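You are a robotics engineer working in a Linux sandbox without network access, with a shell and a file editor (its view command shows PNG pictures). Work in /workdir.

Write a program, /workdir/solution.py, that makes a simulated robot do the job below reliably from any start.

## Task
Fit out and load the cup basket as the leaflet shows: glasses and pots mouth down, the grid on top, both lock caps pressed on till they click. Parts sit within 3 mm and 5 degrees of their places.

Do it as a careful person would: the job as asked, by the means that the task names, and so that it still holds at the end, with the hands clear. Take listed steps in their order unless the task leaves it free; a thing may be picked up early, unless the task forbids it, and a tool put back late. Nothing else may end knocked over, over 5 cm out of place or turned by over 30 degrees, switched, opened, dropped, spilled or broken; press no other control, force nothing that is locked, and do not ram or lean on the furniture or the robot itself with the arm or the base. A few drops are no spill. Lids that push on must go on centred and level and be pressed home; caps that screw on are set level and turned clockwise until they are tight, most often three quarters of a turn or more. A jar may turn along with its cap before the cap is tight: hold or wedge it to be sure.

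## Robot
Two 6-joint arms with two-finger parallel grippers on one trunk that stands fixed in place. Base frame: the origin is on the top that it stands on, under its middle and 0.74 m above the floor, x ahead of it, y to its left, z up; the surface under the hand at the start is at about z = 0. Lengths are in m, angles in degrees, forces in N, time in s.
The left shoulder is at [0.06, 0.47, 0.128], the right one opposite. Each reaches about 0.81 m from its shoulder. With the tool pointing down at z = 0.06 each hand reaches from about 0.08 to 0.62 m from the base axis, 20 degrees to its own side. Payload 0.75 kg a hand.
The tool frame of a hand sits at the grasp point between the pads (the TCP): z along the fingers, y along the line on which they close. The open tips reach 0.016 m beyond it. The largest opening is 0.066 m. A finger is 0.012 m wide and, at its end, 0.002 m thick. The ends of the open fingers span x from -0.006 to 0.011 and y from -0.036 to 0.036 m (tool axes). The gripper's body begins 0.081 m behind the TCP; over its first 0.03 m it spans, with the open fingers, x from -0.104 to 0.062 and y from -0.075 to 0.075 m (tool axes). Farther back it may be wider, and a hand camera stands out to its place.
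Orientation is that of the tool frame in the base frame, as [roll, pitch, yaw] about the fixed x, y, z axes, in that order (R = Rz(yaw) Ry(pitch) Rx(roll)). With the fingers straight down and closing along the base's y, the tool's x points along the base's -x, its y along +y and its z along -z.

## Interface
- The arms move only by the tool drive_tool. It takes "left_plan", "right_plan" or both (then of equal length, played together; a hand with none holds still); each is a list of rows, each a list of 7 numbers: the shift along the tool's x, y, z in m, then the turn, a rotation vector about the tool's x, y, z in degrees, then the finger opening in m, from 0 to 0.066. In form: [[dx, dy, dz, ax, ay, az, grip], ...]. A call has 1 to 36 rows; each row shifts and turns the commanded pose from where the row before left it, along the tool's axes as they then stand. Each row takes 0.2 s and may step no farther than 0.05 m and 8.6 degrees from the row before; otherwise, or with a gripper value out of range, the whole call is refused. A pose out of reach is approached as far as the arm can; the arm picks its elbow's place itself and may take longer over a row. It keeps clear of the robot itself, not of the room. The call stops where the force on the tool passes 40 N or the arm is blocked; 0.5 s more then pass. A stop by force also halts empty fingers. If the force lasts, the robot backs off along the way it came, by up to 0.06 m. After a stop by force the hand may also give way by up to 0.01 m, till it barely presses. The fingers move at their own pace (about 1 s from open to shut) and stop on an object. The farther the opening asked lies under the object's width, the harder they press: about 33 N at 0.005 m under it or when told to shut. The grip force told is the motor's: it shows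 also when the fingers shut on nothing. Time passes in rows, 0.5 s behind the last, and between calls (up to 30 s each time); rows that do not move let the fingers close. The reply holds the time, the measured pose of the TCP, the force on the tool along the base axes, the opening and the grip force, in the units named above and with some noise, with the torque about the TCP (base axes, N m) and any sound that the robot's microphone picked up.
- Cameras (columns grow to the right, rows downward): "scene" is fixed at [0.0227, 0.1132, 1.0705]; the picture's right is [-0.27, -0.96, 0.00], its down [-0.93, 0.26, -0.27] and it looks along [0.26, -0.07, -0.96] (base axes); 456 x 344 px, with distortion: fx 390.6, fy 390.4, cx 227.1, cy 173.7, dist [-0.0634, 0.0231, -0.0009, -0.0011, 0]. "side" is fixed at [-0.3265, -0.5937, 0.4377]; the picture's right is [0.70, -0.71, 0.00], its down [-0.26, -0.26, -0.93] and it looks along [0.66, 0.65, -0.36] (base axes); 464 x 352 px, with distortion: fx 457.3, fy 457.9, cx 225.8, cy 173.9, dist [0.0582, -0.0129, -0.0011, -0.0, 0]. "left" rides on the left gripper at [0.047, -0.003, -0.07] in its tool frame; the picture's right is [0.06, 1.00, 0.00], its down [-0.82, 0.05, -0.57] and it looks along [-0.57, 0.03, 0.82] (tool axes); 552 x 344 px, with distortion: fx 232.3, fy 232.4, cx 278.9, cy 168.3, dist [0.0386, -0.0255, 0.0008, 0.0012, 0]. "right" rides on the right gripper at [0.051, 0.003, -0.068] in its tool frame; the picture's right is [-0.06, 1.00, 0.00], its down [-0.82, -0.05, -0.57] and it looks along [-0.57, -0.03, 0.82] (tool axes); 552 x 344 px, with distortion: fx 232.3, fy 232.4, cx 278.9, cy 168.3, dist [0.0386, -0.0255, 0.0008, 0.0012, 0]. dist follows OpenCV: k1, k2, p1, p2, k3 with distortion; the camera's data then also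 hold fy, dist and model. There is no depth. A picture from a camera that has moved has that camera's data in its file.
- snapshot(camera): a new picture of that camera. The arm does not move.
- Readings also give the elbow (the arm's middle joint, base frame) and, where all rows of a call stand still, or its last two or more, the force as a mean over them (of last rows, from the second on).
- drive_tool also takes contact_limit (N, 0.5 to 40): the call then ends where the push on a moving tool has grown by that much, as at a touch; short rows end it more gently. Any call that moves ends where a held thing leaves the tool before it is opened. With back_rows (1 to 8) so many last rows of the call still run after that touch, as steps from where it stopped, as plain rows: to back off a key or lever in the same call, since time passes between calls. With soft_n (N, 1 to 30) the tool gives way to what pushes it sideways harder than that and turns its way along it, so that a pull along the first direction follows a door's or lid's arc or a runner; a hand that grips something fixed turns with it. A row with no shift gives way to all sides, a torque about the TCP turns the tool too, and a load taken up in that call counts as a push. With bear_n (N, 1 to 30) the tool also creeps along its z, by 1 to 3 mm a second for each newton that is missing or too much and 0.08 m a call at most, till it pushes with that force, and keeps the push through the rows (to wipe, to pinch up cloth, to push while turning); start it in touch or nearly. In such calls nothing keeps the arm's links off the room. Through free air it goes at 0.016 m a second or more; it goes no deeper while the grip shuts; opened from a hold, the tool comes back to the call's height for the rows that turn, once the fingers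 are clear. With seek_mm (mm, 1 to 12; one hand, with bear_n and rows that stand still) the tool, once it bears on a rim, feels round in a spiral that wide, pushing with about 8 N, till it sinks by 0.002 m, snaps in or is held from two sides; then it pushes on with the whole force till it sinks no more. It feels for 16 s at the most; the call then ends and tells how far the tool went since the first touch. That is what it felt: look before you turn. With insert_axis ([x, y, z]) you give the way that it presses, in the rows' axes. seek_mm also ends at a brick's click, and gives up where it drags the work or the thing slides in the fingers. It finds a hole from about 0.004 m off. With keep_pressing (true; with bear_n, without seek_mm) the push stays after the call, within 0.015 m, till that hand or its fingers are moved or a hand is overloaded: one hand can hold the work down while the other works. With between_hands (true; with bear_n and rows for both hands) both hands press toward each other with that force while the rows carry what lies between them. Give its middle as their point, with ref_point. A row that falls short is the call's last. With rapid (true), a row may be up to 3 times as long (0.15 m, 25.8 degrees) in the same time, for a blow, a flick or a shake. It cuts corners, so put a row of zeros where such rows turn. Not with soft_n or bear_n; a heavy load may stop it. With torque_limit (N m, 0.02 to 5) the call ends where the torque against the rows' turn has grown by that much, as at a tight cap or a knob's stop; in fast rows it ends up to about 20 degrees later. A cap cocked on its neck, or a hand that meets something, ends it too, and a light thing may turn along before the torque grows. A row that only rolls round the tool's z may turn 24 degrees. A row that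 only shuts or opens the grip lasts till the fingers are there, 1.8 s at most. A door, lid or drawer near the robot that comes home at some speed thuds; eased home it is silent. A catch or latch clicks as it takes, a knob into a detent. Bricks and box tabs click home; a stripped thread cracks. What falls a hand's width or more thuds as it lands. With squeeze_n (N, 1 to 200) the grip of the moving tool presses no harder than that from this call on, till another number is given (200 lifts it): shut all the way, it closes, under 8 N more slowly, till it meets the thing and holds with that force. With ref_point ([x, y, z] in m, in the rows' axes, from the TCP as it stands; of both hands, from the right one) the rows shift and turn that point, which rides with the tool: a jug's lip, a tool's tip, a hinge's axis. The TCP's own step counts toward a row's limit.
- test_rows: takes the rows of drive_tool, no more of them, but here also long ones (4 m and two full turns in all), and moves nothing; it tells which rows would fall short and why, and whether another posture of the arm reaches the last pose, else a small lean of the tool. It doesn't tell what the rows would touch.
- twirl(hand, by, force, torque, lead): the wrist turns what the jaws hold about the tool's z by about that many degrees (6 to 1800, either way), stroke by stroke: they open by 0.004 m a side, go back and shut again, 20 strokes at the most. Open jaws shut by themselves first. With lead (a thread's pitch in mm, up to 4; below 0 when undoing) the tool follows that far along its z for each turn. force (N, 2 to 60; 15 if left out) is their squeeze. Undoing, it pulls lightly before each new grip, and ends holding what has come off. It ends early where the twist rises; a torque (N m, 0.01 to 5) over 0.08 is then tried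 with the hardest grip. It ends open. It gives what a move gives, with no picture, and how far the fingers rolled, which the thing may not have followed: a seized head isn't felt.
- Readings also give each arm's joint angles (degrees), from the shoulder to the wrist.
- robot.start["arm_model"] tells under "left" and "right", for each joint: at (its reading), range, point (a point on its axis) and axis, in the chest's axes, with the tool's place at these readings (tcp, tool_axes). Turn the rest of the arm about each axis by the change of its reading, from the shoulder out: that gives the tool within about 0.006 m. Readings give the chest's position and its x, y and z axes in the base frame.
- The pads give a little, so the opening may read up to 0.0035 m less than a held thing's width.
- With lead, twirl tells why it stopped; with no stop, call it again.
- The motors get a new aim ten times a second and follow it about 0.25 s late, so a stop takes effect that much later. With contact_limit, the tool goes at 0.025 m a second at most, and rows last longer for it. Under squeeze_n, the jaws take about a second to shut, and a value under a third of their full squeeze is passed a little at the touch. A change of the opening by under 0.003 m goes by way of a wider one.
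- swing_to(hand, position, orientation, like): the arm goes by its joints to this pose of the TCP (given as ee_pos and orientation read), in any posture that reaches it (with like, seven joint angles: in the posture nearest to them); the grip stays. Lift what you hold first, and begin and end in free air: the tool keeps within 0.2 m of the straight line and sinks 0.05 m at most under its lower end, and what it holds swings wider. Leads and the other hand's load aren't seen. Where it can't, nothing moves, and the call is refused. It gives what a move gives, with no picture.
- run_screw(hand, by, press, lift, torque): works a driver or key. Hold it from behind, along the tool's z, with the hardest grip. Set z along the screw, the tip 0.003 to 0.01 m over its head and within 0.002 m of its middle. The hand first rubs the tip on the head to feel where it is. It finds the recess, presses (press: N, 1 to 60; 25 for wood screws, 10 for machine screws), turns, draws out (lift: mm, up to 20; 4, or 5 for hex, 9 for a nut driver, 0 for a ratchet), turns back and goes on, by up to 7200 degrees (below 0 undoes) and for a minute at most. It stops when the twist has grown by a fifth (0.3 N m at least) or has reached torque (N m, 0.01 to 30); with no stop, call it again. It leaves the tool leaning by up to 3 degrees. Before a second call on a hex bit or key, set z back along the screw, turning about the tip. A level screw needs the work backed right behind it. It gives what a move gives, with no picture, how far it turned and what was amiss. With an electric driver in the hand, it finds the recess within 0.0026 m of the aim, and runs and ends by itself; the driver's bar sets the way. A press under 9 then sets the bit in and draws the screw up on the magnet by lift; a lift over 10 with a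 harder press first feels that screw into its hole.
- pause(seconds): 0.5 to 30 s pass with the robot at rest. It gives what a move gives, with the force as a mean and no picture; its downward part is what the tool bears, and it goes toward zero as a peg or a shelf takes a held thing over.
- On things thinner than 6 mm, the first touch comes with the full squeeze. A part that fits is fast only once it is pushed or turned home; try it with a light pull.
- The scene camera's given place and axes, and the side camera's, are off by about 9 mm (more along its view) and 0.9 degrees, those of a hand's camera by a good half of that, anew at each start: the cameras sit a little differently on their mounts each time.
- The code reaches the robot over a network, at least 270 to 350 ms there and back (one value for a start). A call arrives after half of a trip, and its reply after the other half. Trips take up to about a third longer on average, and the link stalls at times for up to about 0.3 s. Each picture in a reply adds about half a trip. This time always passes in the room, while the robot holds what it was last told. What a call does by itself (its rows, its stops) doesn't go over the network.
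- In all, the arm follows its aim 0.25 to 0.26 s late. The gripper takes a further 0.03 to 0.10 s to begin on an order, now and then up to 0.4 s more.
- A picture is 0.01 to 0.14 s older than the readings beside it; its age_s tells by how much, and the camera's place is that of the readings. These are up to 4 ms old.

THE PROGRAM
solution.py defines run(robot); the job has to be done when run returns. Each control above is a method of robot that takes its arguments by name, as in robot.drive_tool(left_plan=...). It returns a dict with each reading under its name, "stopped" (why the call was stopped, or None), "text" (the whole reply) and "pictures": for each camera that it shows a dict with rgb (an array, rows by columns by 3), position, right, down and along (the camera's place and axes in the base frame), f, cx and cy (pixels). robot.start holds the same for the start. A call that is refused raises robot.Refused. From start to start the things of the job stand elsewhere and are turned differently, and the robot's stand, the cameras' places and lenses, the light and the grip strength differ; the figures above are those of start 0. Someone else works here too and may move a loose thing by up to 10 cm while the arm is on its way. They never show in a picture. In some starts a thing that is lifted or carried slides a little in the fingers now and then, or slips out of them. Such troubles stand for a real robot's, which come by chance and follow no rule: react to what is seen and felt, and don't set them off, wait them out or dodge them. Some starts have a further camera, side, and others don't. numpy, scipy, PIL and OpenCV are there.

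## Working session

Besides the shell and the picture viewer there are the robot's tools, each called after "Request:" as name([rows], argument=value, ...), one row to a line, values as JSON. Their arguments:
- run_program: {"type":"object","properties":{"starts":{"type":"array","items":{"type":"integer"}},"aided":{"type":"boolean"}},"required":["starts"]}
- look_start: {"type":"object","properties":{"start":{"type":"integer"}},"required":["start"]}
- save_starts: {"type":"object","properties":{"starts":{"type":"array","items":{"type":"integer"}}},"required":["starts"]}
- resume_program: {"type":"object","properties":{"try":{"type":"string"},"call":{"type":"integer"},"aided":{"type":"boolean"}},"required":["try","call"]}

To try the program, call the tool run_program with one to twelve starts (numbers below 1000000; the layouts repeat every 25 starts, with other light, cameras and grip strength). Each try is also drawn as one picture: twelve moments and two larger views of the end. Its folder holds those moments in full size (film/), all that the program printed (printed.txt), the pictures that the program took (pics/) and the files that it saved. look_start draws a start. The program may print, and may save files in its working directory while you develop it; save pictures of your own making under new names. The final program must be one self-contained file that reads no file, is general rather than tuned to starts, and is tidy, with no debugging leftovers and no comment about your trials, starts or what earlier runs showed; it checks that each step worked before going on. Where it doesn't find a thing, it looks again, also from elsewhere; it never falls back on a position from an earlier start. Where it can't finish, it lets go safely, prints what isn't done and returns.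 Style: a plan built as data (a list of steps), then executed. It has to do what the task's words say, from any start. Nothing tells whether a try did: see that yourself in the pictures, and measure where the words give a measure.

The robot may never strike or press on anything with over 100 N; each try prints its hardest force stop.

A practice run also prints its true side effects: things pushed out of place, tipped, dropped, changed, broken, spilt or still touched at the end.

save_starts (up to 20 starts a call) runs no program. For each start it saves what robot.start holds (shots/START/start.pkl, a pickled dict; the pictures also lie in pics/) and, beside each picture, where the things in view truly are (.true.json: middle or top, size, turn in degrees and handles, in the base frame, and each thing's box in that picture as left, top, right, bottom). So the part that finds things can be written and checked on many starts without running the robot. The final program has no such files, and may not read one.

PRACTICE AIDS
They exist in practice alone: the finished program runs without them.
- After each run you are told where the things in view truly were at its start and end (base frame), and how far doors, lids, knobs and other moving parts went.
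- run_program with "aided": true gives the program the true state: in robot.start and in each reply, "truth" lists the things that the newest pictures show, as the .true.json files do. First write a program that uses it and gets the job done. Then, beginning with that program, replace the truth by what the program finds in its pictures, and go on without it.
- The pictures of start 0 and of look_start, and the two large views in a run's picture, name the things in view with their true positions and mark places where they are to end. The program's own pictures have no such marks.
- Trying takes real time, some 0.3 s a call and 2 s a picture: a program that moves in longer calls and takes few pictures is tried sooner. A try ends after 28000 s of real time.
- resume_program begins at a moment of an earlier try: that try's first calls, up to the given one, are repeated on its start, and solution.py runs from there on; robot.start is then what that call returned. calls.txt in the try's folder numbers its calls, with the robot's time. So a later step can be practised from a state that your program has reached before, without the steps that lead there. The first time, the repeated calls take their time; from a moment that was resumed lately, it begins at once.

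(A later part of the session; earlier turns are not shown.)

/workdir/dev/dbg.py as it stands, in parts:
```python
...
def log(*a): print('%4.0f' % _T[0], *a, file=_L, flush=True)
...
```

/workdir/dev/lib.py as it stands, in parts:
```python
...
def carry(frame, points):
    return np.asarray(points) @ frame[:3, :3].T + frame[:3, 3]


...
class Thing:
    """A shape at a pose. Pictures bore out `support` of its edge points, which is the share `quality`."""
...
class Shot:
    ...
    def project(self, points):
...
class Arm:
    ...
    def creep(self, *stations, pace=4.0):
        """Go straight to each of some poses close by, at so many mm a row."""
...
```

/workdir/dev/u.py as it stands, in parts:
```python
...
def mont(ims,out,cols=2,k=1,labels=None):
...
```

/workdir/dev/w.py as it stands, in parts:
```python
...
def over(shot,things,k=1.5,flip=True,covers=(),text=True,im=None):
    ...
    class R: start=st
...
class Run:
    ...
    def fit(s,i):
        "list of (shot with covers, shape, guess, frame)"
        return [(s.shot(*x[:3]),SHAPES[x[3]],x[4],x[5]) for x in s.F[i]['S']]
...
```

Request:
run_program(starts=[10,3,4,5,6,8,9,12,14,15,16,17], aided=true)

```text
start 10: the program ran to its end; ended at 1080 s after 666 calls; force stops 0; side effects: none; picture: runs/024_start10/film.png
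truly, at the start (base frame, m): cup basket middle [0.384, 0.018, 0.048], turned 93.0 degrees; long divider middle [0.462, 0.312, 0.03], turned -105.0 degrees; cross divider middle [0.52, 0.296, 0.03], turned -105.0 degrees; long divider middle [0.491, 0.304, 0.03], turned -105.0 degrees; cross divider middle [0.549, 0.288, 0.03], turned -105.0 degrees; shot glass middle [0.229, -0.075, 0.033], turned 57.0 degrees; shot glass middle [0.38, -0.351, 0.033], turned 88.0 degrees; shot glass middle [0.478, -0.257, 0.033], turned 90.0 degrees; sauce pot middle [0.244, -0.225, 0.03], turned 68.0 degrees; sauce pot middle [0.395, -0.191, 0.03], turned 85.0 degrees; sauce pot middle [0.488, -0.343, 0.03], turned 57.0 degrees; cream pot middle [0.266, -0.368, 0.031], turned 63.0 degrees; cream pot middle [0.367, -0.271, 0.031], turned 99.0 degrees; cream pot middle [0.468, -0.164, 0.031], turned 116.0 degrees; cover grid middle [0.257, 0.328, 0.017], turned -3.0 degrees; lock cap middle [0.232, -0.294, 0.011], turned -75.0 degrees
truly, at the end (base frame, m): cup basket middle [0.406, -0.014, 0.048], turned 92.0 degrees; long divider middle [0.439, -0.013, 0.03], turned -88.0 degrees; cross divider middle [0.408, -0.048, 0.03], turned 2.0 degrees; long divider middle [0.375, -0.015, 0.03], turned -88.0 degrees; cross divider middle [0.406, 0.02, 0.03], turned 2.0 degrees; shot glass middle [0.343, -0.014, 0.038], turned 30.0 degrees; shot glass middle [0.34, 0.053, 0.038], turned 120.0 degrees; shot glass middle [0.345, -0.084, 0.038], turned -11.0 degrees; sauce pot middle [0.404, 0.054, 0.035], turned 70.0 degrees; sauce pot middle [0.406, -0.013, 0.035], turned 58.0 degrees; sauce pot middle [0.408, -0.082, 0.035], turned 56.0 degrees; cream pot middle [0.469, 0.055,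 0.036], turned 37.0 degrees; cream pot middle [0.471, -0.011, 0.036], turned 42.0 degrees; cream pot middle [0.474, -0.079, 0.036], turned 179.0 degrees; cover grid middle [0.407, -0.013, 0.091], turned -88.0 degrees; lock cap middle [0.41, -0.127, 0.091], turned -28.0 degrees
slide [-30.  30.]
slide [  5. -40.]
586 the cream pot does not sit right
end t=1079 cpu=65 shots=230

start 3: the program ran to its end; ended at 1088 s after 626 calls; force stops 0; side effects: none; picture: runs/024_start3/film.png
truly, at the start (base frame, m): 
truly, at the end (base frame, m): cup basket middle [0.349, 0.048, 0.048], turned 9.0 degrees; long divider middle [0.344, 0.079, 0.03], turned 9.0 degrees; cross divider middle [0.382, 0.053, 0.03], turned -81.0 degrees; long divider middle [0.354, 0.016, 0.03], turned 9.0 degrees; cross divider middle [0.315, 0.042, 0.03], turned -80.0 degrees; shot glass middle [0.427, -0.004, 0.038], turned 76.0 degrees; shot glass middle [0.292, -0.026, 0.038], turned -175.0 degrees; shot glass middle [0.359, -0.014, 0.038], turned 151.0 degrees; sauce pot middle [0.282, 0.038, 0.035], turned 58.0 degrees; sauce pot middle [0.348, 0.048, 0.035], turned 18.0 degrees; sauce pot middle [0.416, 0.059, 0.035], turned 92.0 degrees; cream pot middle [0.337, 0.111, 0.036], turned 131.0 degrees; cream pot middle [0.271, 0.1, 0.036], turned 134.0 degrees; cream pot middle [0.405, 0.122, 0.036], turned 131.0 degrees; cover grid middle [0.349, 0.048, 0.091], turned 9.0 degrees; lock cap middle [0.46, 0.066, 0.091], turned -175.0 degrees
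slide [-20. -19.]
slide [-15. -12.]
674 the sauce pot is not where it was
end t=1086 cpu=67 shots=227

start 4: the program ran to its end; ended at 913 s after 589 calls; force stops 0; side effects: none; picture: runs/024_start4/film.png
truly, at the start (base frame, m): 
truly, at the end (base frame, m): cup basket middle [0.371, 0.059, 0.048], turned -78.0 degrees; long divider middle [0.402, 0.066, 0.03], turned -78.0 degrees; cross divider middle [0.378, 0.025, 0.03], turned 12.0 degrees; long divider middle [0.339, 0.052, 0.03], turned -78.0 degrees; cross divider middle [0.364, 0.092, 0.03], turned -168.0 degrees; shot glass middle [0.294, 0.112, 0.038], turned 19.0 degrees; shot glass middle [0.309, 0.048, 0.038], turned 108.0 degrees; shot glass middle [0.322, -0.021, 0.038], turned 37.0 degrees; sauce pot middle [0.384, -0.007, 0.035], turned -148.0 degrees; sauce pot middle [0.371, 0.06, 0.035], turned 64.0 degrees; sauce pot middle [0.357, 0.125, 0.035], turned 147.0 degrees; cream pot middle [0.434, 0.072, 0.036], turned 82.0 degrees; cream pot middle [0.42, 0.138, 0.036], turned 20.0 degrees; cream pot middle [0.449, 0.006, 0.036], turned 123.0 degrees; cover grid middle [0.371, 0.059, 0.091], turned -79.0 degrees; lock cap middle [0.347, 0.17, 0.091], turned -43.0 degrees
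end t=912 cpu=47 shots=213

start 5: the program ran to its end; ended at 1072 s after 636 calls; force stops 0; side effects: none; picture: runs/024_start5/film.png
truly, at the start (base frame, m): 
truly, at the end (base frame, m): cup basket middle [0.298, 0.022, 0.048], turned -92.0 degrees; long divider middle [0.33, 0.021, 0.03], turned 88.0 degrees; cross divider middle [0.297, -0.013, 0.03], turned 178.0 degrees; long divider middle [0.266, 0.023, 0.03], turned 88.0 degrees; cross divider middle [0.3, 0.055, 0.03], turned 178.0 degrees; shot glass middle [0.235, 0.025, 0.038], turned 25.0 degrees; shot glass middle [0.236, 0.093, 0.038], turned 98.0 degrees; shot glass middle [0.232, -0.043, 0.038], turned -167.0 degrees; sauce pot middle [0.3, 0.091, 0.035], turned 60.0 degrees; sauce pot middle [0.296, -0.045, 0.035], turned -97.0 degrees; sauce pot middle [0.299, 0.023, 0.035], turned 97.0 degrees; cream pot middle [0.362, 0.02, 0.036], turned 88.0 degrees; cream pot middle [0.363, 0.087, 0.036], turned 97.0 degrees; cream pot middle [0.36, -0.048, 0.036], turned 125.0 degrees; cover grid middle [0.297, 0.022, 0.091], turned 88.0 degrees; lock cap middle [0.294, -0.091, 0.091], turned 141.0 degrees
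end t=1070 cpu=78 shots=225

start 6: the program ran to its end; ended at 1347 s after 859 calls; force stops 0; side effects: none; picture: runs/024_start6/film.png
truly, at the start (base frame, m): 
truly, at the end (base frame, m): cup basket middle [0.347, 0.017, 0.048], turned -96.0 degrees; long divider middle [0.379, 0.013, 0.03], turned -96.0 degrees; cross divider middle [0.344, -0.017, 0.03], turned -6.0 degrees; long divider middle [0.315, 0.021, 0.03], turned -96.0 degrees; cross divider middle [0.351, 0.051, 0.03], turned -6.0 degrees; shot glass middle [0.283, 0.025, 0.038], turned 54.0 degrees; shot glass middle [0.29, 0.093, 0.038], turned 120.0 degrees; shot glass middle [0.277, -0.042, 0.038], turned -180.0 degrees; sauce pot middle [0.354, 0.085, 0.035], turned 129.0 degrees; sauce pot middle [0.346, 0.019, 0.035], turned 36.0 degrees; sauce pot middle [0.34, -0.05, 0.035], turned -88.0 degrees; cream pot middle [0.419, 0.079, 0.036], turned 76.0 degrees; cream pot middle [0.411, 0.011, 0.036], turned 47.0 degrees; cream pot middle [0.404, -0.057, 0.036], turned 173.0 degrees; cover grid middle [0.347, 0.017, 0.091], turned 84.0 degrees; lock cap middle [0.359, 0.13, 0.091], turned -26.0 degrees
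348 the cross divider is not where it was
516 the cream pot does not sit right
688 the basket has been moved
745 the sauce pot does not sit right
1114 the basket has been moved
1170 the grid does not go in
1213 the grid does not go in
end t=1346 cpu=84 shots=318

start 8: the program ran to its end; ended at 2053 s after 1224 calls; force stops 0; side effects: none; picture: runs/024_start8/film.png
truly, at the start (base frame, m): 
truly, at the end (base frame, m): cup basket middle [0.372, 0.026, 0.048], turned 105.0 degrees; long divider middle [0.404, 0.034, 0.03], turned -76.0 degrees; cross divider middle [0.381, -0.007, 0.03], turned 15.0 degrees; long divider middle [0.342, 0.018, 0.03], turned -76.0 degrees; cross divider middle [0.365, 0.059, 0.03], turned 15.0 degrees; shot glass middle [0.31, 0.011, 0.038], turned 68.0 degrees; shot glass middle [0.314, -0.263, 0.022], turned 12.0 degrees; shot glass middle [0.295, 0.076, 0.038], turned 134.0 degrees; sauce pot middle [0.354, 0.093, 0.035], turned 143.0 degrees; sauce pot middle [0.39, -0.039, 0.035], turned -93.0 degrees; sauce pot middle [0.372, 0.026, 0.035], turned 154.0 degrees; cream pot middle [0.418, 0.107, 0.036], turned 102.0 degrees; cream pot middle [0.435, 0.04, 0.036], turned 137.0 degrees; cream pot middle [0.451, -0.023, 0.036], turned -5.0 degrees; cover grid middle [0.289, 0.324, 0.017], turned -171.0 degrees; lock cap middle [0.192, -0.132, 0.009], turned -75.0 degrees
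slide [-10. -39.]
453 the cream pot does not sit right
514 the cream pot does not sit right
729 the sauce pot is not where it was
758 the sauce pot is not where it was
851 the right arm stopped: stopped in row 8 (right hand): the held thing left the tool; the co
1198 no shot glass is found
1412 no shot glass is found
1633 no shot glass is found
1843 no shot glass is found
2052 no shot glass is found
2052 the shot glass could not be fitted

end t=2052 cpu=84 shots=490

start 9: the program ran to its end; ended at 1054 s after 664 calls; force stops 0; side effects: none; picture: runs/024_start9/film.png
truly, at the start (base frame, m): 
truly, at the end (base frame, m): cup basket middle [0.364, 0.04, 0.048], turned -97.0 degrees; long divider middle [0.396, 0.036, 0.03], turned -97.0 degrees; cross divider middle [0.361, 0.006, 0.03], turned -7.0 degrees; long divider middle [0.333, 0.044, 0.03], turned -97.0 degrees; cross divider middle [0.369, 0.073, 0.03], turned -7.0 degrees; shot glass middle [0.308, 0.114, 0.038], turned 125.0 degrees; shot glass middle [0.301, 0.048, 0.038], turned 111.0 degrees; shot glass middle [0.293, -0.021, 0.038], turned 177.0 degrees; sauce pot middle [0.364, 0.04, 0.035], turned 109.0 degrees; sauce pot middle [0.372, 0.107, 0.035], turned -177.0 degrees; sauce pot middle [0.355, -0.027, 0.035], turned 82.0 degrees; cream pot middle [0.436, 0.098, 0.036], turned -145.0 degrees; cream pot middle [0.428, 0.034, 0.036], turned 79.0 degrees; cream pot middle [0.418, -0.034, 0.036], turned 24.0 degrees; cover grid middle [0.364, 0.04, 0.091], turned -97.0 degrees; lock cap middle [0.377, 0.152, 0.091], turned -53.0 degrees
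777 the shot glass does not sit right
end t=1053 cpu=50 shots=233

start 12: the program ran to its end; ended at 959 s after 608 calls; force stops 0; side effects: none; picture: runs/024_start12/film.png
truly, at the start (base frame, m): 
truly, at the end (base frame, m): cup basket middle [0.356, -0.011, 0.048], turned -92.0 degrees; long divider middle [0.388, -0.012, 0.03], turned -92.0 degrees; cross divider middle [0.355, -0.046, 0.03], turned -2.0 degrees; long divider middle [0.324, -0.01, 0.03], turned -92.0 degrees; cross divider middle [0.358, 0.022, 0.03], turned -2.0 degrees; shot glass middle [0.293, -0.009, 0.038], turned 53.0 degrees; shot glass middle [0.294, 0.06, 0.038], turned 112.0 degrees; shot glass middle [0.29, -0.077, 0.038], turned -158.0 degrees; sauce pot middle [0.357, 0.056, 0.035], turned 133.0 degrees; sauce pot middle [0.356, -0.011, 0.035], turned 113.0 degrees; sauce pot middle [0.354, -0.079, 0.035], turned 113.0 degrees; cream pot middle [0.418, -0.081, 0.036], turned 37.0 degrees; cream pot middle [0.423, 0.054, 0.036], turned 105.0 degrees; cream pot middle [0.419, -0.012, 0.036], turned 64.0 degrees; cover grid middle [0.356, -0.012, 0.091], turned -92.0 degrees; lock cap middle [0.352, -0.124, 0.091], turned 165.0 degrees
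slide [-29.  41.]
end t=958 cpu=45 shots=208

start 14: the program ran to its end; ended at 1022 s after 626 calls; force stops 0; side effects: none; picture: runs/024_start14/film.png
truly, at the start (base frame, m): 
truly, at the end (base frame, m): cup basket middle [0.314, -0.012, 0.048], turned -84.0 degrees; long divider middle [0.346, -0.008, 0.03], turned -84.0 degrees; cross divider middle [0.318, -0.046, 0.03], turned 6.0 degrees; long divider middle [0.282, -0.015, 0.03], turned -84.0 degrees; cross divider middle [0.312, 0.022, 0.03], turned 6.0 degrees; shot glass middle [0.25, -0.017, 0.038], turned 58.0 degrees; shot glass middle [0.244, 0.051, 0.038], turned 115.0 degrees; shot glass middle [0.258, -0.085, 0.038], turned -1.0 degrees; sauce pot middle [0.308, 0.055, 0.035], turned 85.0 degrees; sauce pot middle [0.315, -0.01, 0.035], turned 33.0 degrees; sauce pot middle [0.321, -0.078, 0.035], turned -70.0 degrees; cream pot middle [0.378, -0.005, 0.036], turned 93.0 degrees; cream pot middle [0.371, 0.062, 0.036], turned 65.0 degrees; cream pot middle [0.385, -0.073, 0.036], turned -163.0 degrees; cover grid middle [0.314, -0.012, 0.091], turned -84.0 degrees; lock cap middle [0.325, -0.124, 0.091], turned -2.0 degrees
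472 the cream pot is not where it was
end t=1021 cpu=47 shots=221

start 15: the program ran to its end; ended at 997 s after 622 calls; force stops 0; side effects: none; picture: runs/024_start15/film.png
truly, at the start (base frame, m): 
truly, at the end (base frame, m): cup basket middle [0.323, 0.009, 0.048], turned 90.0 degrees; long divider middle [0.355, 0.009, 0.03], turned 90.0 degrees; cross divider middle [0.324, -0.026, 0.03], turned -180.0 degrees; long divider middle [0.292, 0.008, 0.03], turned 90.0 degrees; cross divider middle [0.324, 0.042, 0.03], turned -180.0 degrees; shot glass middle [0.26, 0.009, 0.038], turned 55.0 degrees; shot glass middle [0.26, 0.076, 0.038], turned 116.0 degrees; shot glass middle [0.26, -0.059, 0.038], turned 16.0 degrees; sauce pot middle [0.322, 0.077, 0.035], turned 135.0 degrees; sauce pot middle [0.325, -0.058, 0.035], turned -147.0 degrees; sauce pot middle [0.323, 0.009, 0.035], turned 151.0 degrees; cream pot middle [0.387, 0.079, 0.036], turned 118.0 degrees; cream pot middle [0.389, -0.058, 0.036], turned 80.0 degrees; cream pot middle [0.388, 0.009, 0.036], turned 53.0 degrees; cover grid middle [0.323, 0.008, 0.091], turned 90.0 degrees; lock cap middle [0.324, -0.104, 0.091], turned 116.0 degrees
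end t=996 cpu=53 shots=229

start 16: the program ran to its end; ended at 298 s after 168 calls; force stops 0; side effects: none; picture: runs/024_start16/film.png
truly, at the start (base frame, m): 
truly, at the end (base frame, m): 
280 the cross divider or its place is out of reach
291 the cross divider or its place is out of reach
293 the cross divider or its place is out of reach
295 the cross divider or its place is out of reach
297 the cross divider or its place is out of reach
297 the cross divider could not be fitted

end t=297 cpu=26 shots=76

start 17: the program ran to its end; ended at 893 s after 514 calls; force stops 0; side effects: none; picture: runs/024_start17/film.png
truly, at the start (base frame, m): 
truly, at the end (base frame, m): cup basket middle [0.362, 0.036, 0.048], turned -88.0 degrees; long divider middle [0.394, 0.037, 0.03], turned -88.0 degrees; cross divider middle [0.364, 0.002, 0.03], turned 2.0 degrees; long divider middle [0.33, 0.035, 0.03], turned -88.0 degrees; cross divider middle [0.362, 0.07, 0.03], turned -178.0 degrees; shot glass middle [0.202, -0.128, 0.033], turned 126.0 degrees; shot glass middle [0.296, 0.102, 0.038], turned 126.0 degrees; shot glass middle [0.455, -0.223, 0.033], turned 95.0 degrees; sauce pot middle [0.362, 0.036, 0.035], turned 98.0 degrees; sauce pot middle [0.365, -0.032, 0.035], turned -128.0 degrees; sauce pot middle [0.36, 0.104, 0.035], turned 102.0 degrees; cream pot middle [0.425, 0.107, 0.036], turned 74.0 degrees; cream pot middle [0.426, 0.039, 0.036], turned 44.0 degrees; cream pot middle [0.428, -0.029, 0.036], turned 105.0 degrees; cover grid middle [0.306, 0.339, 0.017], turned -95.0 degrees; lock cap middle [0.223, 0.032, 0.011], turned 84.0 degrees
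539 the sauce pot is not where it was
773 the shot glass is not where it was
799 the shot glass is not where it was
840 the shot glass is not where it was
866 the shot glass is not where it was
893 the shot glass is not where it was
893 the shot glass could not be fitted

end t=893 cpu=47 shots=192
```

```bash
cd /workdir
./lg 024_start17 765 800 | grep -v " go " | cut -c1-170; ./lg 024_start17 530 540 | grep -v " go "| cut -c1-170; ./lg 024_start8 720 760 | grep -v " go "| cut -c1-170;  ./lg 024_start3 665 675 | grep -v " go "| cut -c1-170; ./lg 024_start14 462 473 | grep -v " go "| cut -c1-170; grep "CAL\|MAP" runs/024_start16/log.txt | cut -c1-900
```

```text
 769   pick right shot glass [ 205.8 -130.2    2.    60.     0. ] lean 10 at [ 0.  0. 46.] cost 10.2
 773     fit#609 grasp shot glass[175] 27/78 [ 1.3 -1.2 -4.  -2.2 -0.7 -0.1]
 773 TROUBLE the shot glass is not where it was
 796   pick right shot glass [ 204.5 -130.5    1.4   60.     0. ] lean 10 at [ 0.  0. 46.] cost 10.3
 799     fit#615 grasp shot glass[178] 34/78 [ 1.  -1.   0.7 -0.5 -0.4 -0.1]
 799 TROUBLE the shot glass is not where it was
 536   pick right sauce pot [ 555.1 -282.8    1.2   45.     0.1] lean 28 at [ 0.  0. 47.] cost 17.9
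 539     fit#429 grasp sauce pot[128] 33/74 [ 3.4 -1.  -5.1  2.  -1.2 -0. ]
 539 TROUBLE the sauce pot is not where it was
 722   pick right sauce pot [ 373.  -141.4    1.3   60.     0. ] lean 10 at [ 0.  0. 47.] cost 19.5
 726     fit#623 grasp sauce pot[152] 52/74 [-1.7  2.7  0.4  0.5  0.4 -0. ]
 729    settle right [-0.6 -0.7 -1.8  1.6 -7.3 -1.1] F [0.2 0.6 1.2]
 729     fit#624 grasp sauce pot[152] 52/74 sauce pot[153] 0/74 [-0.1  0.   0.1  0.5  1.2 -0.3]
 729     fit#625 grasp sauce pot[153] 0/74 [0. 0. 0. 0. 0. 0.]
 729 TROUBLE the sauce pot is not where it was
 733    grip right 66.0 66.0 F [-0.8 -0.6 -3. ]
 752   pick right sauce pot [ 333.2 -197.1    2.7  -60.     0.1] lean 10 at [ 0.  0. 47.] cost 16.3
 755     fit#631 grasp sauce pot[156] 41/74 [ 0.7 -1.9 -5.5 -0.2  0.4 -0. ]
 758    settle right [-0.3  1.7 -2.2 -2.6 -0.3 -2.6] F [0.7 0.7 2.7]
 758     fit#632 grasp sauce pot[156] 42/74 sauce pot[157] 4/74 [-0.  -0.1 -2.  -0.   0.5  0.1]
 758     fit#633 grasp sauce pot[157] 6/74 [ 0.2 -0.1  0.   0.   0.   0. ]
 758 TROUBLE the sauce pot is not where it was
 668   pick right sauce pot [ 360.  -149.4    0.    45.     0.1] lean 10 at [ 0.  0. 47.] cost 27.4
 671     fit#478 grasp sauce pot[137] 70/74 [ 0.4 -0.2  0.9  1.1  0.1  0. ]
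 674    settle right [-0.9 -0.2 -0.6  0.2 -1.6 -2.9] F [-0.2  0.8  1.9]
 674     fit#479 grasp sauce pot[137] 69/74 sauce pot[138] 0/74 [ 0.   0.  -0.   0.9  0.1  0. ]
 674     fit#480 grasp sauce pot[138] 0/74 [0. 0. 0. 0. 0. 0.]
 674 TROUBLE the sauce pot is not where it was
 466   pick right cream pot [ 444.2 -189.5    0.1   90.     0. ] lean 0 at [ 0.  0. 43.] cost 13.5
 470     fit#350 grasp cream pot[105] 76/76 [-0.4 -0.1  0.8  0.8  2.1  0. ]
 472    settle right [-0.1 -0.6 -1.8  5.4 -1.3  1.7] F [0.1 1.3 2.1]
 472     fit#351 grasp cream pot[105] 76/76 cream pot[106] 0/76 [-0.   0.  -0.1  0.9  1.8  0. ]
 472     fit#352 grasp cream pot[106] 0/76 [0. 0. 0. 0. 0. 0.]
 472 TROUBLE the cream pot is not where it was
  66 CAL [array([ -5.,   3.,   4.,  -9.,  12., -23.]), array([ 13.,  -2.,  -1., -32.,  23., -32.])] [359.2  56.6   1.5   8.1   0.2] leaflet [545.8  -6.9   0.    0.   30. ] [-12.   9.]
 108 MAP long divider [412. 312.   8.  86.] 0.96; long divider [441. 308.   9.  86.] 0.68; cross divider [471. 306.   8.  86.] 0.78; cross divider [502. 304.   6.  86.] 0.86; cross divider [472. 306.   6.  86.] 0.83; long divider [444. 308.   7.  86.] 0.82; cross divider [504. 304.   7.  86.] 0.83; sauce pot [ 237. -124.   -1.    0.] 0.76; lock cap [ 122. -127.   -1.    0.] 0.77; lock cap [102.  84.   1.  -0.] 0.67; shot glass [ 308. -104.    1.    0.] 0.77; cream pot [ 215. -287.   -0.    0.] 0.76; cream pot [ 373. -209.    1.    0.] 1.00; sauce pot [ 379. -129.    1.    0.] 0.80; shot glass [ 368. -298.    2.    0.] 0.79; shot glass [ 473. -217.    0.   -0.] 0.71; cream pot [ 463. -100.    1.    0.] 1.00; sauce pot [ 475. -333.    1.   -0.] 0.84; grid [173. 298.   2. 173.] 1.00 missing []
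```

```bash
cd /workdir && cat > dev/crop.py <<'EOF'
# crop.py [c=5] [s=300] run fit fit ... : crops round the part of each fit
from w import *
ims=[];cols=5;S=300
for a in sys.argv[1:]:
    if a[:2]=='c=': cols=int(a[2:])
    elif a[:2]=='s=': S=int(a[2:])
    elif '_' in a: R=Run(a)
    else:
        for sh,shape,g,f in R.fit(int(a)):
            if 'basket' in shape.name: continue
            u=sh.project(carry(f,shape.cloud));c=(u.min(0)+u.max(0))/2;k=min(S/(np.ptp(u,axis=0).max()*1.45),8)
            im=over(sh,[Thing(shape,f)],k,flip=False,text=False)
            im=cv2.getRectSubPix(im,(S,S),tuple(map(float,c*k)))[::-1,::-1].copy()
            cv2.putText(im,'%s #%s s%d'%(R.d[14:],a,sh.n),(4,14),0,.45,(255,255,0),1);ims.append(im)
mont(ims,'v/a.png',cols)
EOF
./py dev/crop.py c=4 024_start17 609 615 429 024_start8 624 632 024_start3 480; for r in 10 6 8 9; do grep -B12 "CHECK.*False" runs/024_start$r/log.txt | grep "miss\|CHECK\| check\|grip" | cut -c1-170; done
```

```text
 578   miss [-0.3  0.1  3.7  1.4 -6.2  0.3] F [-0.7 -1.7 -1.4] pad [ 0.3 -0.  47.8] w 38.4
 582    grip right 46.4 46.4 F [-2.6 -2.3 -1.1]
 586    grip right 66.0 65.9 F [ 1.7  2.2 -1.9]
 586     fit#479 check basket[121] 187/212 cream pot[121] 75/76 cream pot[122] 33/35 [-0.  -0.  -0.   1.3  0.1 -0.  -1.2  1.7  0.2  1.1  0.2 -0. ]
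 586     fit#480 check basket[121] 188/212 cream pot[121] 75/76 cream pot[122] 33/35 [-0.  -0.  -0.   1.2  0.1 -0.   0.3  0.2  0.2  1.1  0.3 -0. ]
 586   CHECK cream pot [-1.2  1.8  0.2 -0.2  0.2  0. ] False
 507   miss [ 0.2 -0.5  3.8 -2.9 -9.1  4.4] F [ 3.1  4.6 -1.6] pad [ 0.9  0.  43. ] w 38.0
 512    grip right 46.0 46.0 F [-1.7 -2.5  0.5]
 516    grip right 66.0 65.8 F [ 0.3  1.6 -2.9]
 516     fit#422 check basket[126] 100/105 cream pot[126] 18/56 cream pot[127] 33/34 [ 0.  -0.   0.  -0.   0.1  0.  -1.6  1.1 -0.5  5.1  0.3 -0. ]
 516     fit#423 check basket[126] 100/105 cream pot[126] 55/56 cream pot[127] 33/33 [ 0.  -0.   0.  -0.2  0.2  0.1  0.3 -0.4  0.3 -0.5 -0.6  0. ]
 516   CHECK cream pot [-2.7 -0.4  0.3 -0.3 -0.8 -0.1] False
 737   miss [-0.4  0.4  5.7  5.7 10.8 -4.2] F [ 0.   1.4 -0.9] pad [-1.2  0.4 47.5] w 37.2
 741    grip right 45.199999999999996 45.2 F [ 3.4  7.1 -0.6]
 745    grip right 66.0 66.0 F [ 0.4  2.3 -2.2]
 745     fit#629 check basket[178] 60/64 sauce pot[178] 16/39 sauce pot[179] 34/36 [-0.   0.  -0.  -0.1 -0.2  0.7 -0.6  1.   1.2  0.2  3.6 -0. ]
 745     fit#630 check basket[178] 57/64 sauce pot[178] 35/38 sauce pot[179] 34/36 [ 0.  -0.2 -0.   1.1  1.  -0.5  2.1 -0.7  0.2  6.8  6.3 -0.1]
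 745   CHECK sauce pot [0.6 2.4 0.2 5.7 5.3 0.3] False
 444   miss [-0.7 -0.3  3.6 -5.3 -6.8  0.7] F [ 4.2  7.6 -2.8] pad [ 0.2 -0.  47.3] w 37.5
 449    grip right 45.5 45.5 F [ 0.   0.5 -0.4]
 453    grip right 66.0 66.0 F [ 3.8  3.8 -1.5]
 453     fit#420 check basket[98] 89/96 cream pot[98] 44/46 cream pot[99] 34/35 [ 0.1 -0.1 -0.1  2.1  0.4  1.  -1.5 -1.9  0.1  6.3  4.6 -0. ]
 453     fit#421 check basket[98] 87/94 cream pot[98] 44/46 cream pot[99] 34/35 [ 0.1 -0.1 -0.1  1.9  0.4  1.1 -0.  -0.5  0.1  4.4  4.8 -0. ]
 453   CHECK cream pot [-1.5 -1.8  0.1  4.2  4.2 -1. ] False
 506   miss [  0.6   0.3   6.5   4.5 -12.4   0.6] F [ 2.2 -2.8  0.6] pad [ 0.5 -0.  47.7] w 38.2
 510    grip left 46.199999999999996 46.2 F [-2.7  1.7  0.1]
 514    grip left 66.0 66.0 F [ 2.4 -2.1 -0.9]
 514     fit#462 check basket[109] 224/242 cream pot[109] 61/67 cream pot[110] 37/41 [-0.  -0.  -0.   0.5 -0.8 -0.   0.7 -2.1  0.5 -7.  -4.4  0.1]
 514     fit#463 check basket[109] 223/244 cream pot[109] 62/67 cream pot[110] 37/41 [-0.  -0.  -0.   0.2 -0.9 -0.  -0.8 -0.6  0.5 -7.5 -4.3  0. ]
 514   CHECK cream pot [ 0.7 -2.1  0.5 -7.4 -3.6  0.1] False
 768   miss [  0.9   0.9   6.3   3.1 -15.2   1. ] F [ 5.1 10.7 -0.9] pad [ 0.6 -0.1 45.8] w 35.7
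 773    grip right 43.7 43.8 F [1.1 1.7 0.8]
 777    grip right 66.0 65.8 F [-0.7 -4.  -2.4]
 777     fit#638 check basket[174] 208/239 shot glass[174] 51/78 shot glass[175] 21/42 [-0.  -0.   0.  -1.1  0.3  0.5 -2.1  0.8  0.1 -2.6 -1.8 -0.2]
 777     fit#639 check basket[174] 211/244 shot glass[174] 52/78 shot glass[175] 21/42 [ 0.  -0.   0.  -1.1  0.4  0.5 -0.7 -0.7  0.1 -2.4 -1.5 -0.3]
 777   CHECK shot glass [-2.2  0.8 -0.  -1.5 -2.1 -0.7] False
```

View /workdir/v/a.png

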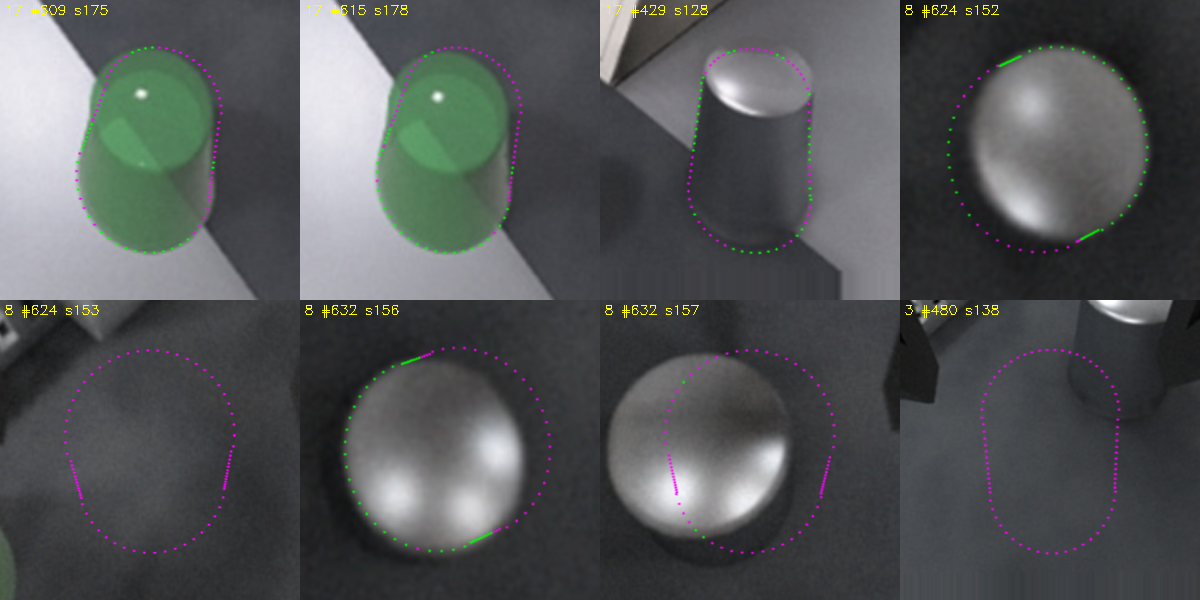

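```bash
cd /workdir && cat > dev/st.py <<'EOF'
import re,glob,sys,numpy as np
np.set_printoptions(precision=2,suppress=True,linewidth=170)
V=lambda l,i=0:np.array(re.findall(r'\[([^\]]*)\]',l)[i].split(),float)
rows=[]
for f in sorted(glob.glob(f'runs/{sys.argv[1]}_*/log.txt')):
    miss=creep=None
    for l in open(f):
        if '  miss' in l: miss=V(l)
        elif ' creep' in l: c=l
        elif ' grip' in l and miss is not None and creep is None: creep=V(c);F=V(c,1)
        elif 'CHECK' in l:
            if ('pot' in l or 'glass' in l) and creep is not None: rows.append(np.r_[np.hypot(*miss[:2]),creep[:3],np.hypot(*creep[:2]),F[2],np.hypot(*V(l)[:2]),V(l)[2]])
            miss=creep=None
A=np.array(rows);print('miss, creep xyz, |xy|, Fz, check, z');print(A[np.argsort(-A[:,6])[:14]]);print(len(A),A.mean(0),np.corrcoef(A[:,4],A[:,6])[0,1])
EOF
./py dev/st.py 024; ./lg 024_start6 680 690 | cut -c1-170;  awk '$1>=1105 && $1<=1172' runs/024_start6/log.txt | grep -v "creep\|track_mesh\| go " | cut -c1-180 | head -50
```

```text
miss, creep xyz, |xy|, Fz, check, z
[[ 0.54  1.    2.3   2.3   2.51  2.3   2.73  0.3 ]
 [ 0.57  1.3  -1.5   3.9   1.98 -0.4   2.47  0.2 ]
 [ 0.76 -1.5   1.8   2.1   2.34  0.3   2.34  0.1 ]
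 [ 1.27  0.5   1.8   3.7   1.87  3.8   2.34 -0.  ]
 [ 0.67 -1.3  -1.5   2.    1.98  4.8   2.21  0.5 ]
 [ 0.32  2.4  -0.1   1.5   2.4   1.4   2.16  0.2 ]
 [ 0.2   0.9  -1.7   1.7   1.92 -0.6   2.1   0.5 ]
 [ 0.64  2.    1.1   1.7   2.28  7.2   2.01 -0.2 ]
 [ 0.63  0.2  -1.4   2.4   1.41 -0.8   1.92 -0.2 ]
 [ 0.36 -0.2   1.9   2.6   1.91  1.    1.89  0.1 ]
 [ 0.22  1.    1.    2.7   1.41  3.1   1.8   0.2 ]
 [ 0.7   0.1  -2.1   2.6   2.1   3.5   1.77  0.4 ]
 [ 0.63  0.9   1.3   3.4   1.58  2.2   1.7   0.4 ]
 [ 0.71  1.9  -1.2   1.7   2.25  3.8   1.7   0.  ]]
102 [0.51 0.41 0.12 2.19 1.13 3.42 1.03 0.31] 0.7567556853729819
 688    settle right [ 1.4  4.9  0.5 -5.9  1.5 -5.7] F [-3.4 -1.6 -2.1]
 688 TROUBLE the basket has been moved
1106    settle left [ 0.7 -0.1  1.   4.6 -4.6 -4.5] F [-4.8  9.7 -4.1]
1106     fit#910 sight_basket basket.rim[252] 103/130 
1106     fit#915 measure_load basket[251] 0/0 grid[251] 178/184 grid[252] 201/371 [-3.5  3.2  0.7 -1.8 -7.8 11.5  0.   0.   0.1 -1.6 -0.3 -1.1]
1106     fit#916 measure_load basket[251] 0/0 grid[251] 178/184 grid[252] 201/371 [-3.5  3.2  0.7 -1.8 -7.8 11.5  0.   0.   0.1 -1.6 -0.3 -1.1]
1106   miss [ 3.4 -3.7 22.5 -3.3  3.  -7.1] F [-4.8  9.7 -4.1] pad [ 0.5 -0.  18.2] w 13.3
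1110    settle left [-0.1 -0.2  1.  -0.3 -5.6 -2.2] F [ 3.9 -7.1 -1.1]
1110     fit#919 sight_basket basket.rim[254] 108/130 
1110     fit#924 measure_load basket[253] 0/0 grid[253] 177/185 grid[254] 168/372 [-9.5 -1.4 -1.6 -0.3  5.8  4.   0.  -0.   0.   1.6  6.5 -2.6]
1110     fit#925 measure_load basket[253] 0/0 grid[253] 177/185 grid[254] 191/369 [  1.2   0.8  -3.1   4.1   2.1  -5.3   0.   -0.   -1.5   1.4 -13.   -2.5]
1110   miss [ 8.8  1.2 24.6  2.6 -4.9 -4.5] F [ 3.9 -7.1 -1.1] pad [ 0.5  0.  18.2] w 13.3
1114    settle left [ 0.5  0.  -0.3  0.7 -0.1  0.4] F [ 3.3 -6.7 -0.6]
1114     fit#928 sight_basket basket.rim[256] 73/135 
1114     fit#932 sight_basket basket.rim[256] 11/20 
1114     fit#936 sight_basket basket.rim[256] 114/128 
1114 TROUBLE the basket has been moved
1127     fit#939 sight_basket basket.rim[257] 150/185 
1127     fit#943 sight_basket basket.rim[257] 171/172 
1136     fit#946 sight_basket basket.rim[259] 108/110 
1136     fit#951 measure_load basket[258] 0/0 grid[258] 179/187 grid[259] 237/386 [-8.  -1.6 -0.8 -4.4 -3.8 14.1  0.1 -0.  -0.1  1.5 -0.1 -3.5]
1136     fit#952 measure_load basket[258] 0/0 grid[258] 179/187 grid[259] 237/386 [-8.  -1.6 -0.8 -4.4 -3.8 14.1  0.1 -0.  -0.1  1.5 -0.1 -3.5]
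1140    settle left [-0.  -0.2  1.   0.7 -6.2  2.3] F [ 5.  -7.1 -0.4]
1140     fit#955 sight_basket basket.rim[261] 108/116 
1140     fit#960 measure_load basket[260] 0/0 grid[260] 185/187 grid[261] 256/386 [ 0.1  0.5  0.8 -1.6  5.2  4.6  0.  -0.1  0.1  1.7  0.8  0.1]
1140     fit#961 measure_load basket[260] 0/0 grid[260] 185/187 grid[261] 256/386 [ 0.1  0.5  0.8 -1.6  5.2  4.6  0.  -0.1  0.1  1.7  0.8  0.1]
1140   miss [ 0.6  0.3 22.3 -1.1 -0.2 -6.6] F [ 5.  -7.1 -0.4] pad [ 0.4  0.1 18.2] w 13.3
1150    settle left [-0.3  0.1 -0.8 -1.  -2.3  2.1] F [ 0.8 -0.2 -0.8]
1150     fit#964 sight_basket basket.rim[263] 110/116 
1150     fit#969 measure_load basket[262] 0/0 grid[262] 184/187 grid[263] 253/384 [ 0.1 -0.5  0.3 -0.4  1.2  1.3 -0.   0.  -0.  -0.5 -0.2 -0.5]
1150     fit#970 measure_load basket[262] 0/0 grid[262] 184/187 grid[263] 253/384 [ 0.1 -0.5  0.3 -0.4  1.2  1.3 -0.   0.  -0.  -0.5 -0.2 -0.5]
1150   miss [ 0.7 -0.3 24.3 -0.3 -1.3 -4.1] F [ 0.8 -0.2 -0.8] pad [ 0.4  0.1 18.2] w 13.3
1154     fit#973 sight_basket basket.rim[265] 104/111 
1154     fit#978 measure_load basket[264] 0/0 grid[264] 182/187 grid[265] 260/388 [  0.2  -0.2  -0.3  -1.   -2.2  -0.9  -0.    0.    0.1   3.8 -12.4  -1.8]
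1154     fit#979 measure_load basket[264] 0/0 grid[264] 181/187 grid[265] 259/388 [ 0.2 -0.2 -0.3 -1.  -2.1 -0.9 -0.  -0.   0.1  3.8  7.6 -1.8]
1154   miss [-2.1 -2.3 19.9 -6.1 -0.4  0.5] F [ 1.1 -1.2 13.7] pad [ 0.4  0.  18.1] w 13.3
1158    settle left [-0.3 -0.   0.4  0.7  1.7  1.3] F [ 4.2 -5.7 -2.1]
1158     fit#982 sight_basket basket.rim[267] 108/116 
1158     fit#987 measure_load basket[266] 0/0 grid[266] 180/187 grid[267] 252/383 [-0.   0.1 -0.1 -0.  -0.3 -0.1 -0.  -0.  -0.   0.3 -1.1 -0.2]
1158     fit#988 measure_load basket[266] 0/0 grid[266] 180/187 grid[267] 252/383 [-0.   0.1 -0.1 -0.  -0.3 -0.1 -0.  -0.  -0.   0.3 -1.1 -0.2]
1158   miss [ 0.1  0.  23.6 -0.7  0.3 -1.3] F [ 4.2 -5.7 -2.1] pad [ 0.4  0.1 18.1] w 13.3
1162     fit#991 sight_basket basket.rim[269] 105/111 
1162     fit#996 measure_load basket[268] 0/0 grid[268] 175/181 grid[269] 259/389 [  0.1   0.    0.2  -0.7   0.6  -0.6   0.    0.    0.1  -0.  -14.2  -0.1]
1162     fit#997 measure_load basket[268] 0/0 grid[268] 175/181 grid[269] 259/389 [ 0.2  0.   0.2 -0.8  0.6 -0.6  0.   0.   0.1  0.   5.7 -0. ]
1162   miss [-1.4 -1.1 19.7 -4.8 -1.1  3.1] F [ 1.1 -1.1 12.1] pad [ 0.4  0.1 18.1] w 13.3
1166    settle left [-0.4 -0.3  0.1  1.3  1.2  0.4] F [ 1.4 -1.7 -1.6]
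1166     fit#1000 sight_basket basket.rim[271] 108/115 
1166     fit#1005 measure_load basket[270] 0/0 grid[270] 169/179 grid[271] 251/384 [-0.6  0.5 -0.2  1.4 -0.2  3.4 -0.  -0.   0.   0.  -1.2 -0.1]
1166     fit#1006 measure_load basket[270] 0/0 grid[270] 169/179 grid[271] 251/384 [-0.6  0.5 -0.2  1.4 -0.2  3.4 -0.  -0.   0.   0.  -1.2 -0.1]
1166   miss [-0.3  0.  24.   0.1 -0.2 -3.7] F [ 1.4 -1.7 -1.6] pad [ 0.4  0.1 18.1] w 13.3
1170     fit#1009 sight_basket basket.rim[273] 105/111 
1170     fit#1014 measure_load basket[272] 0/0 grid[272] 169/173 grid[273] 258/388 [  0.4  -0.7  -0.   -0.7   0.9  -3.7   0.    0.    0.1   1.  -13.7   0.8]
```

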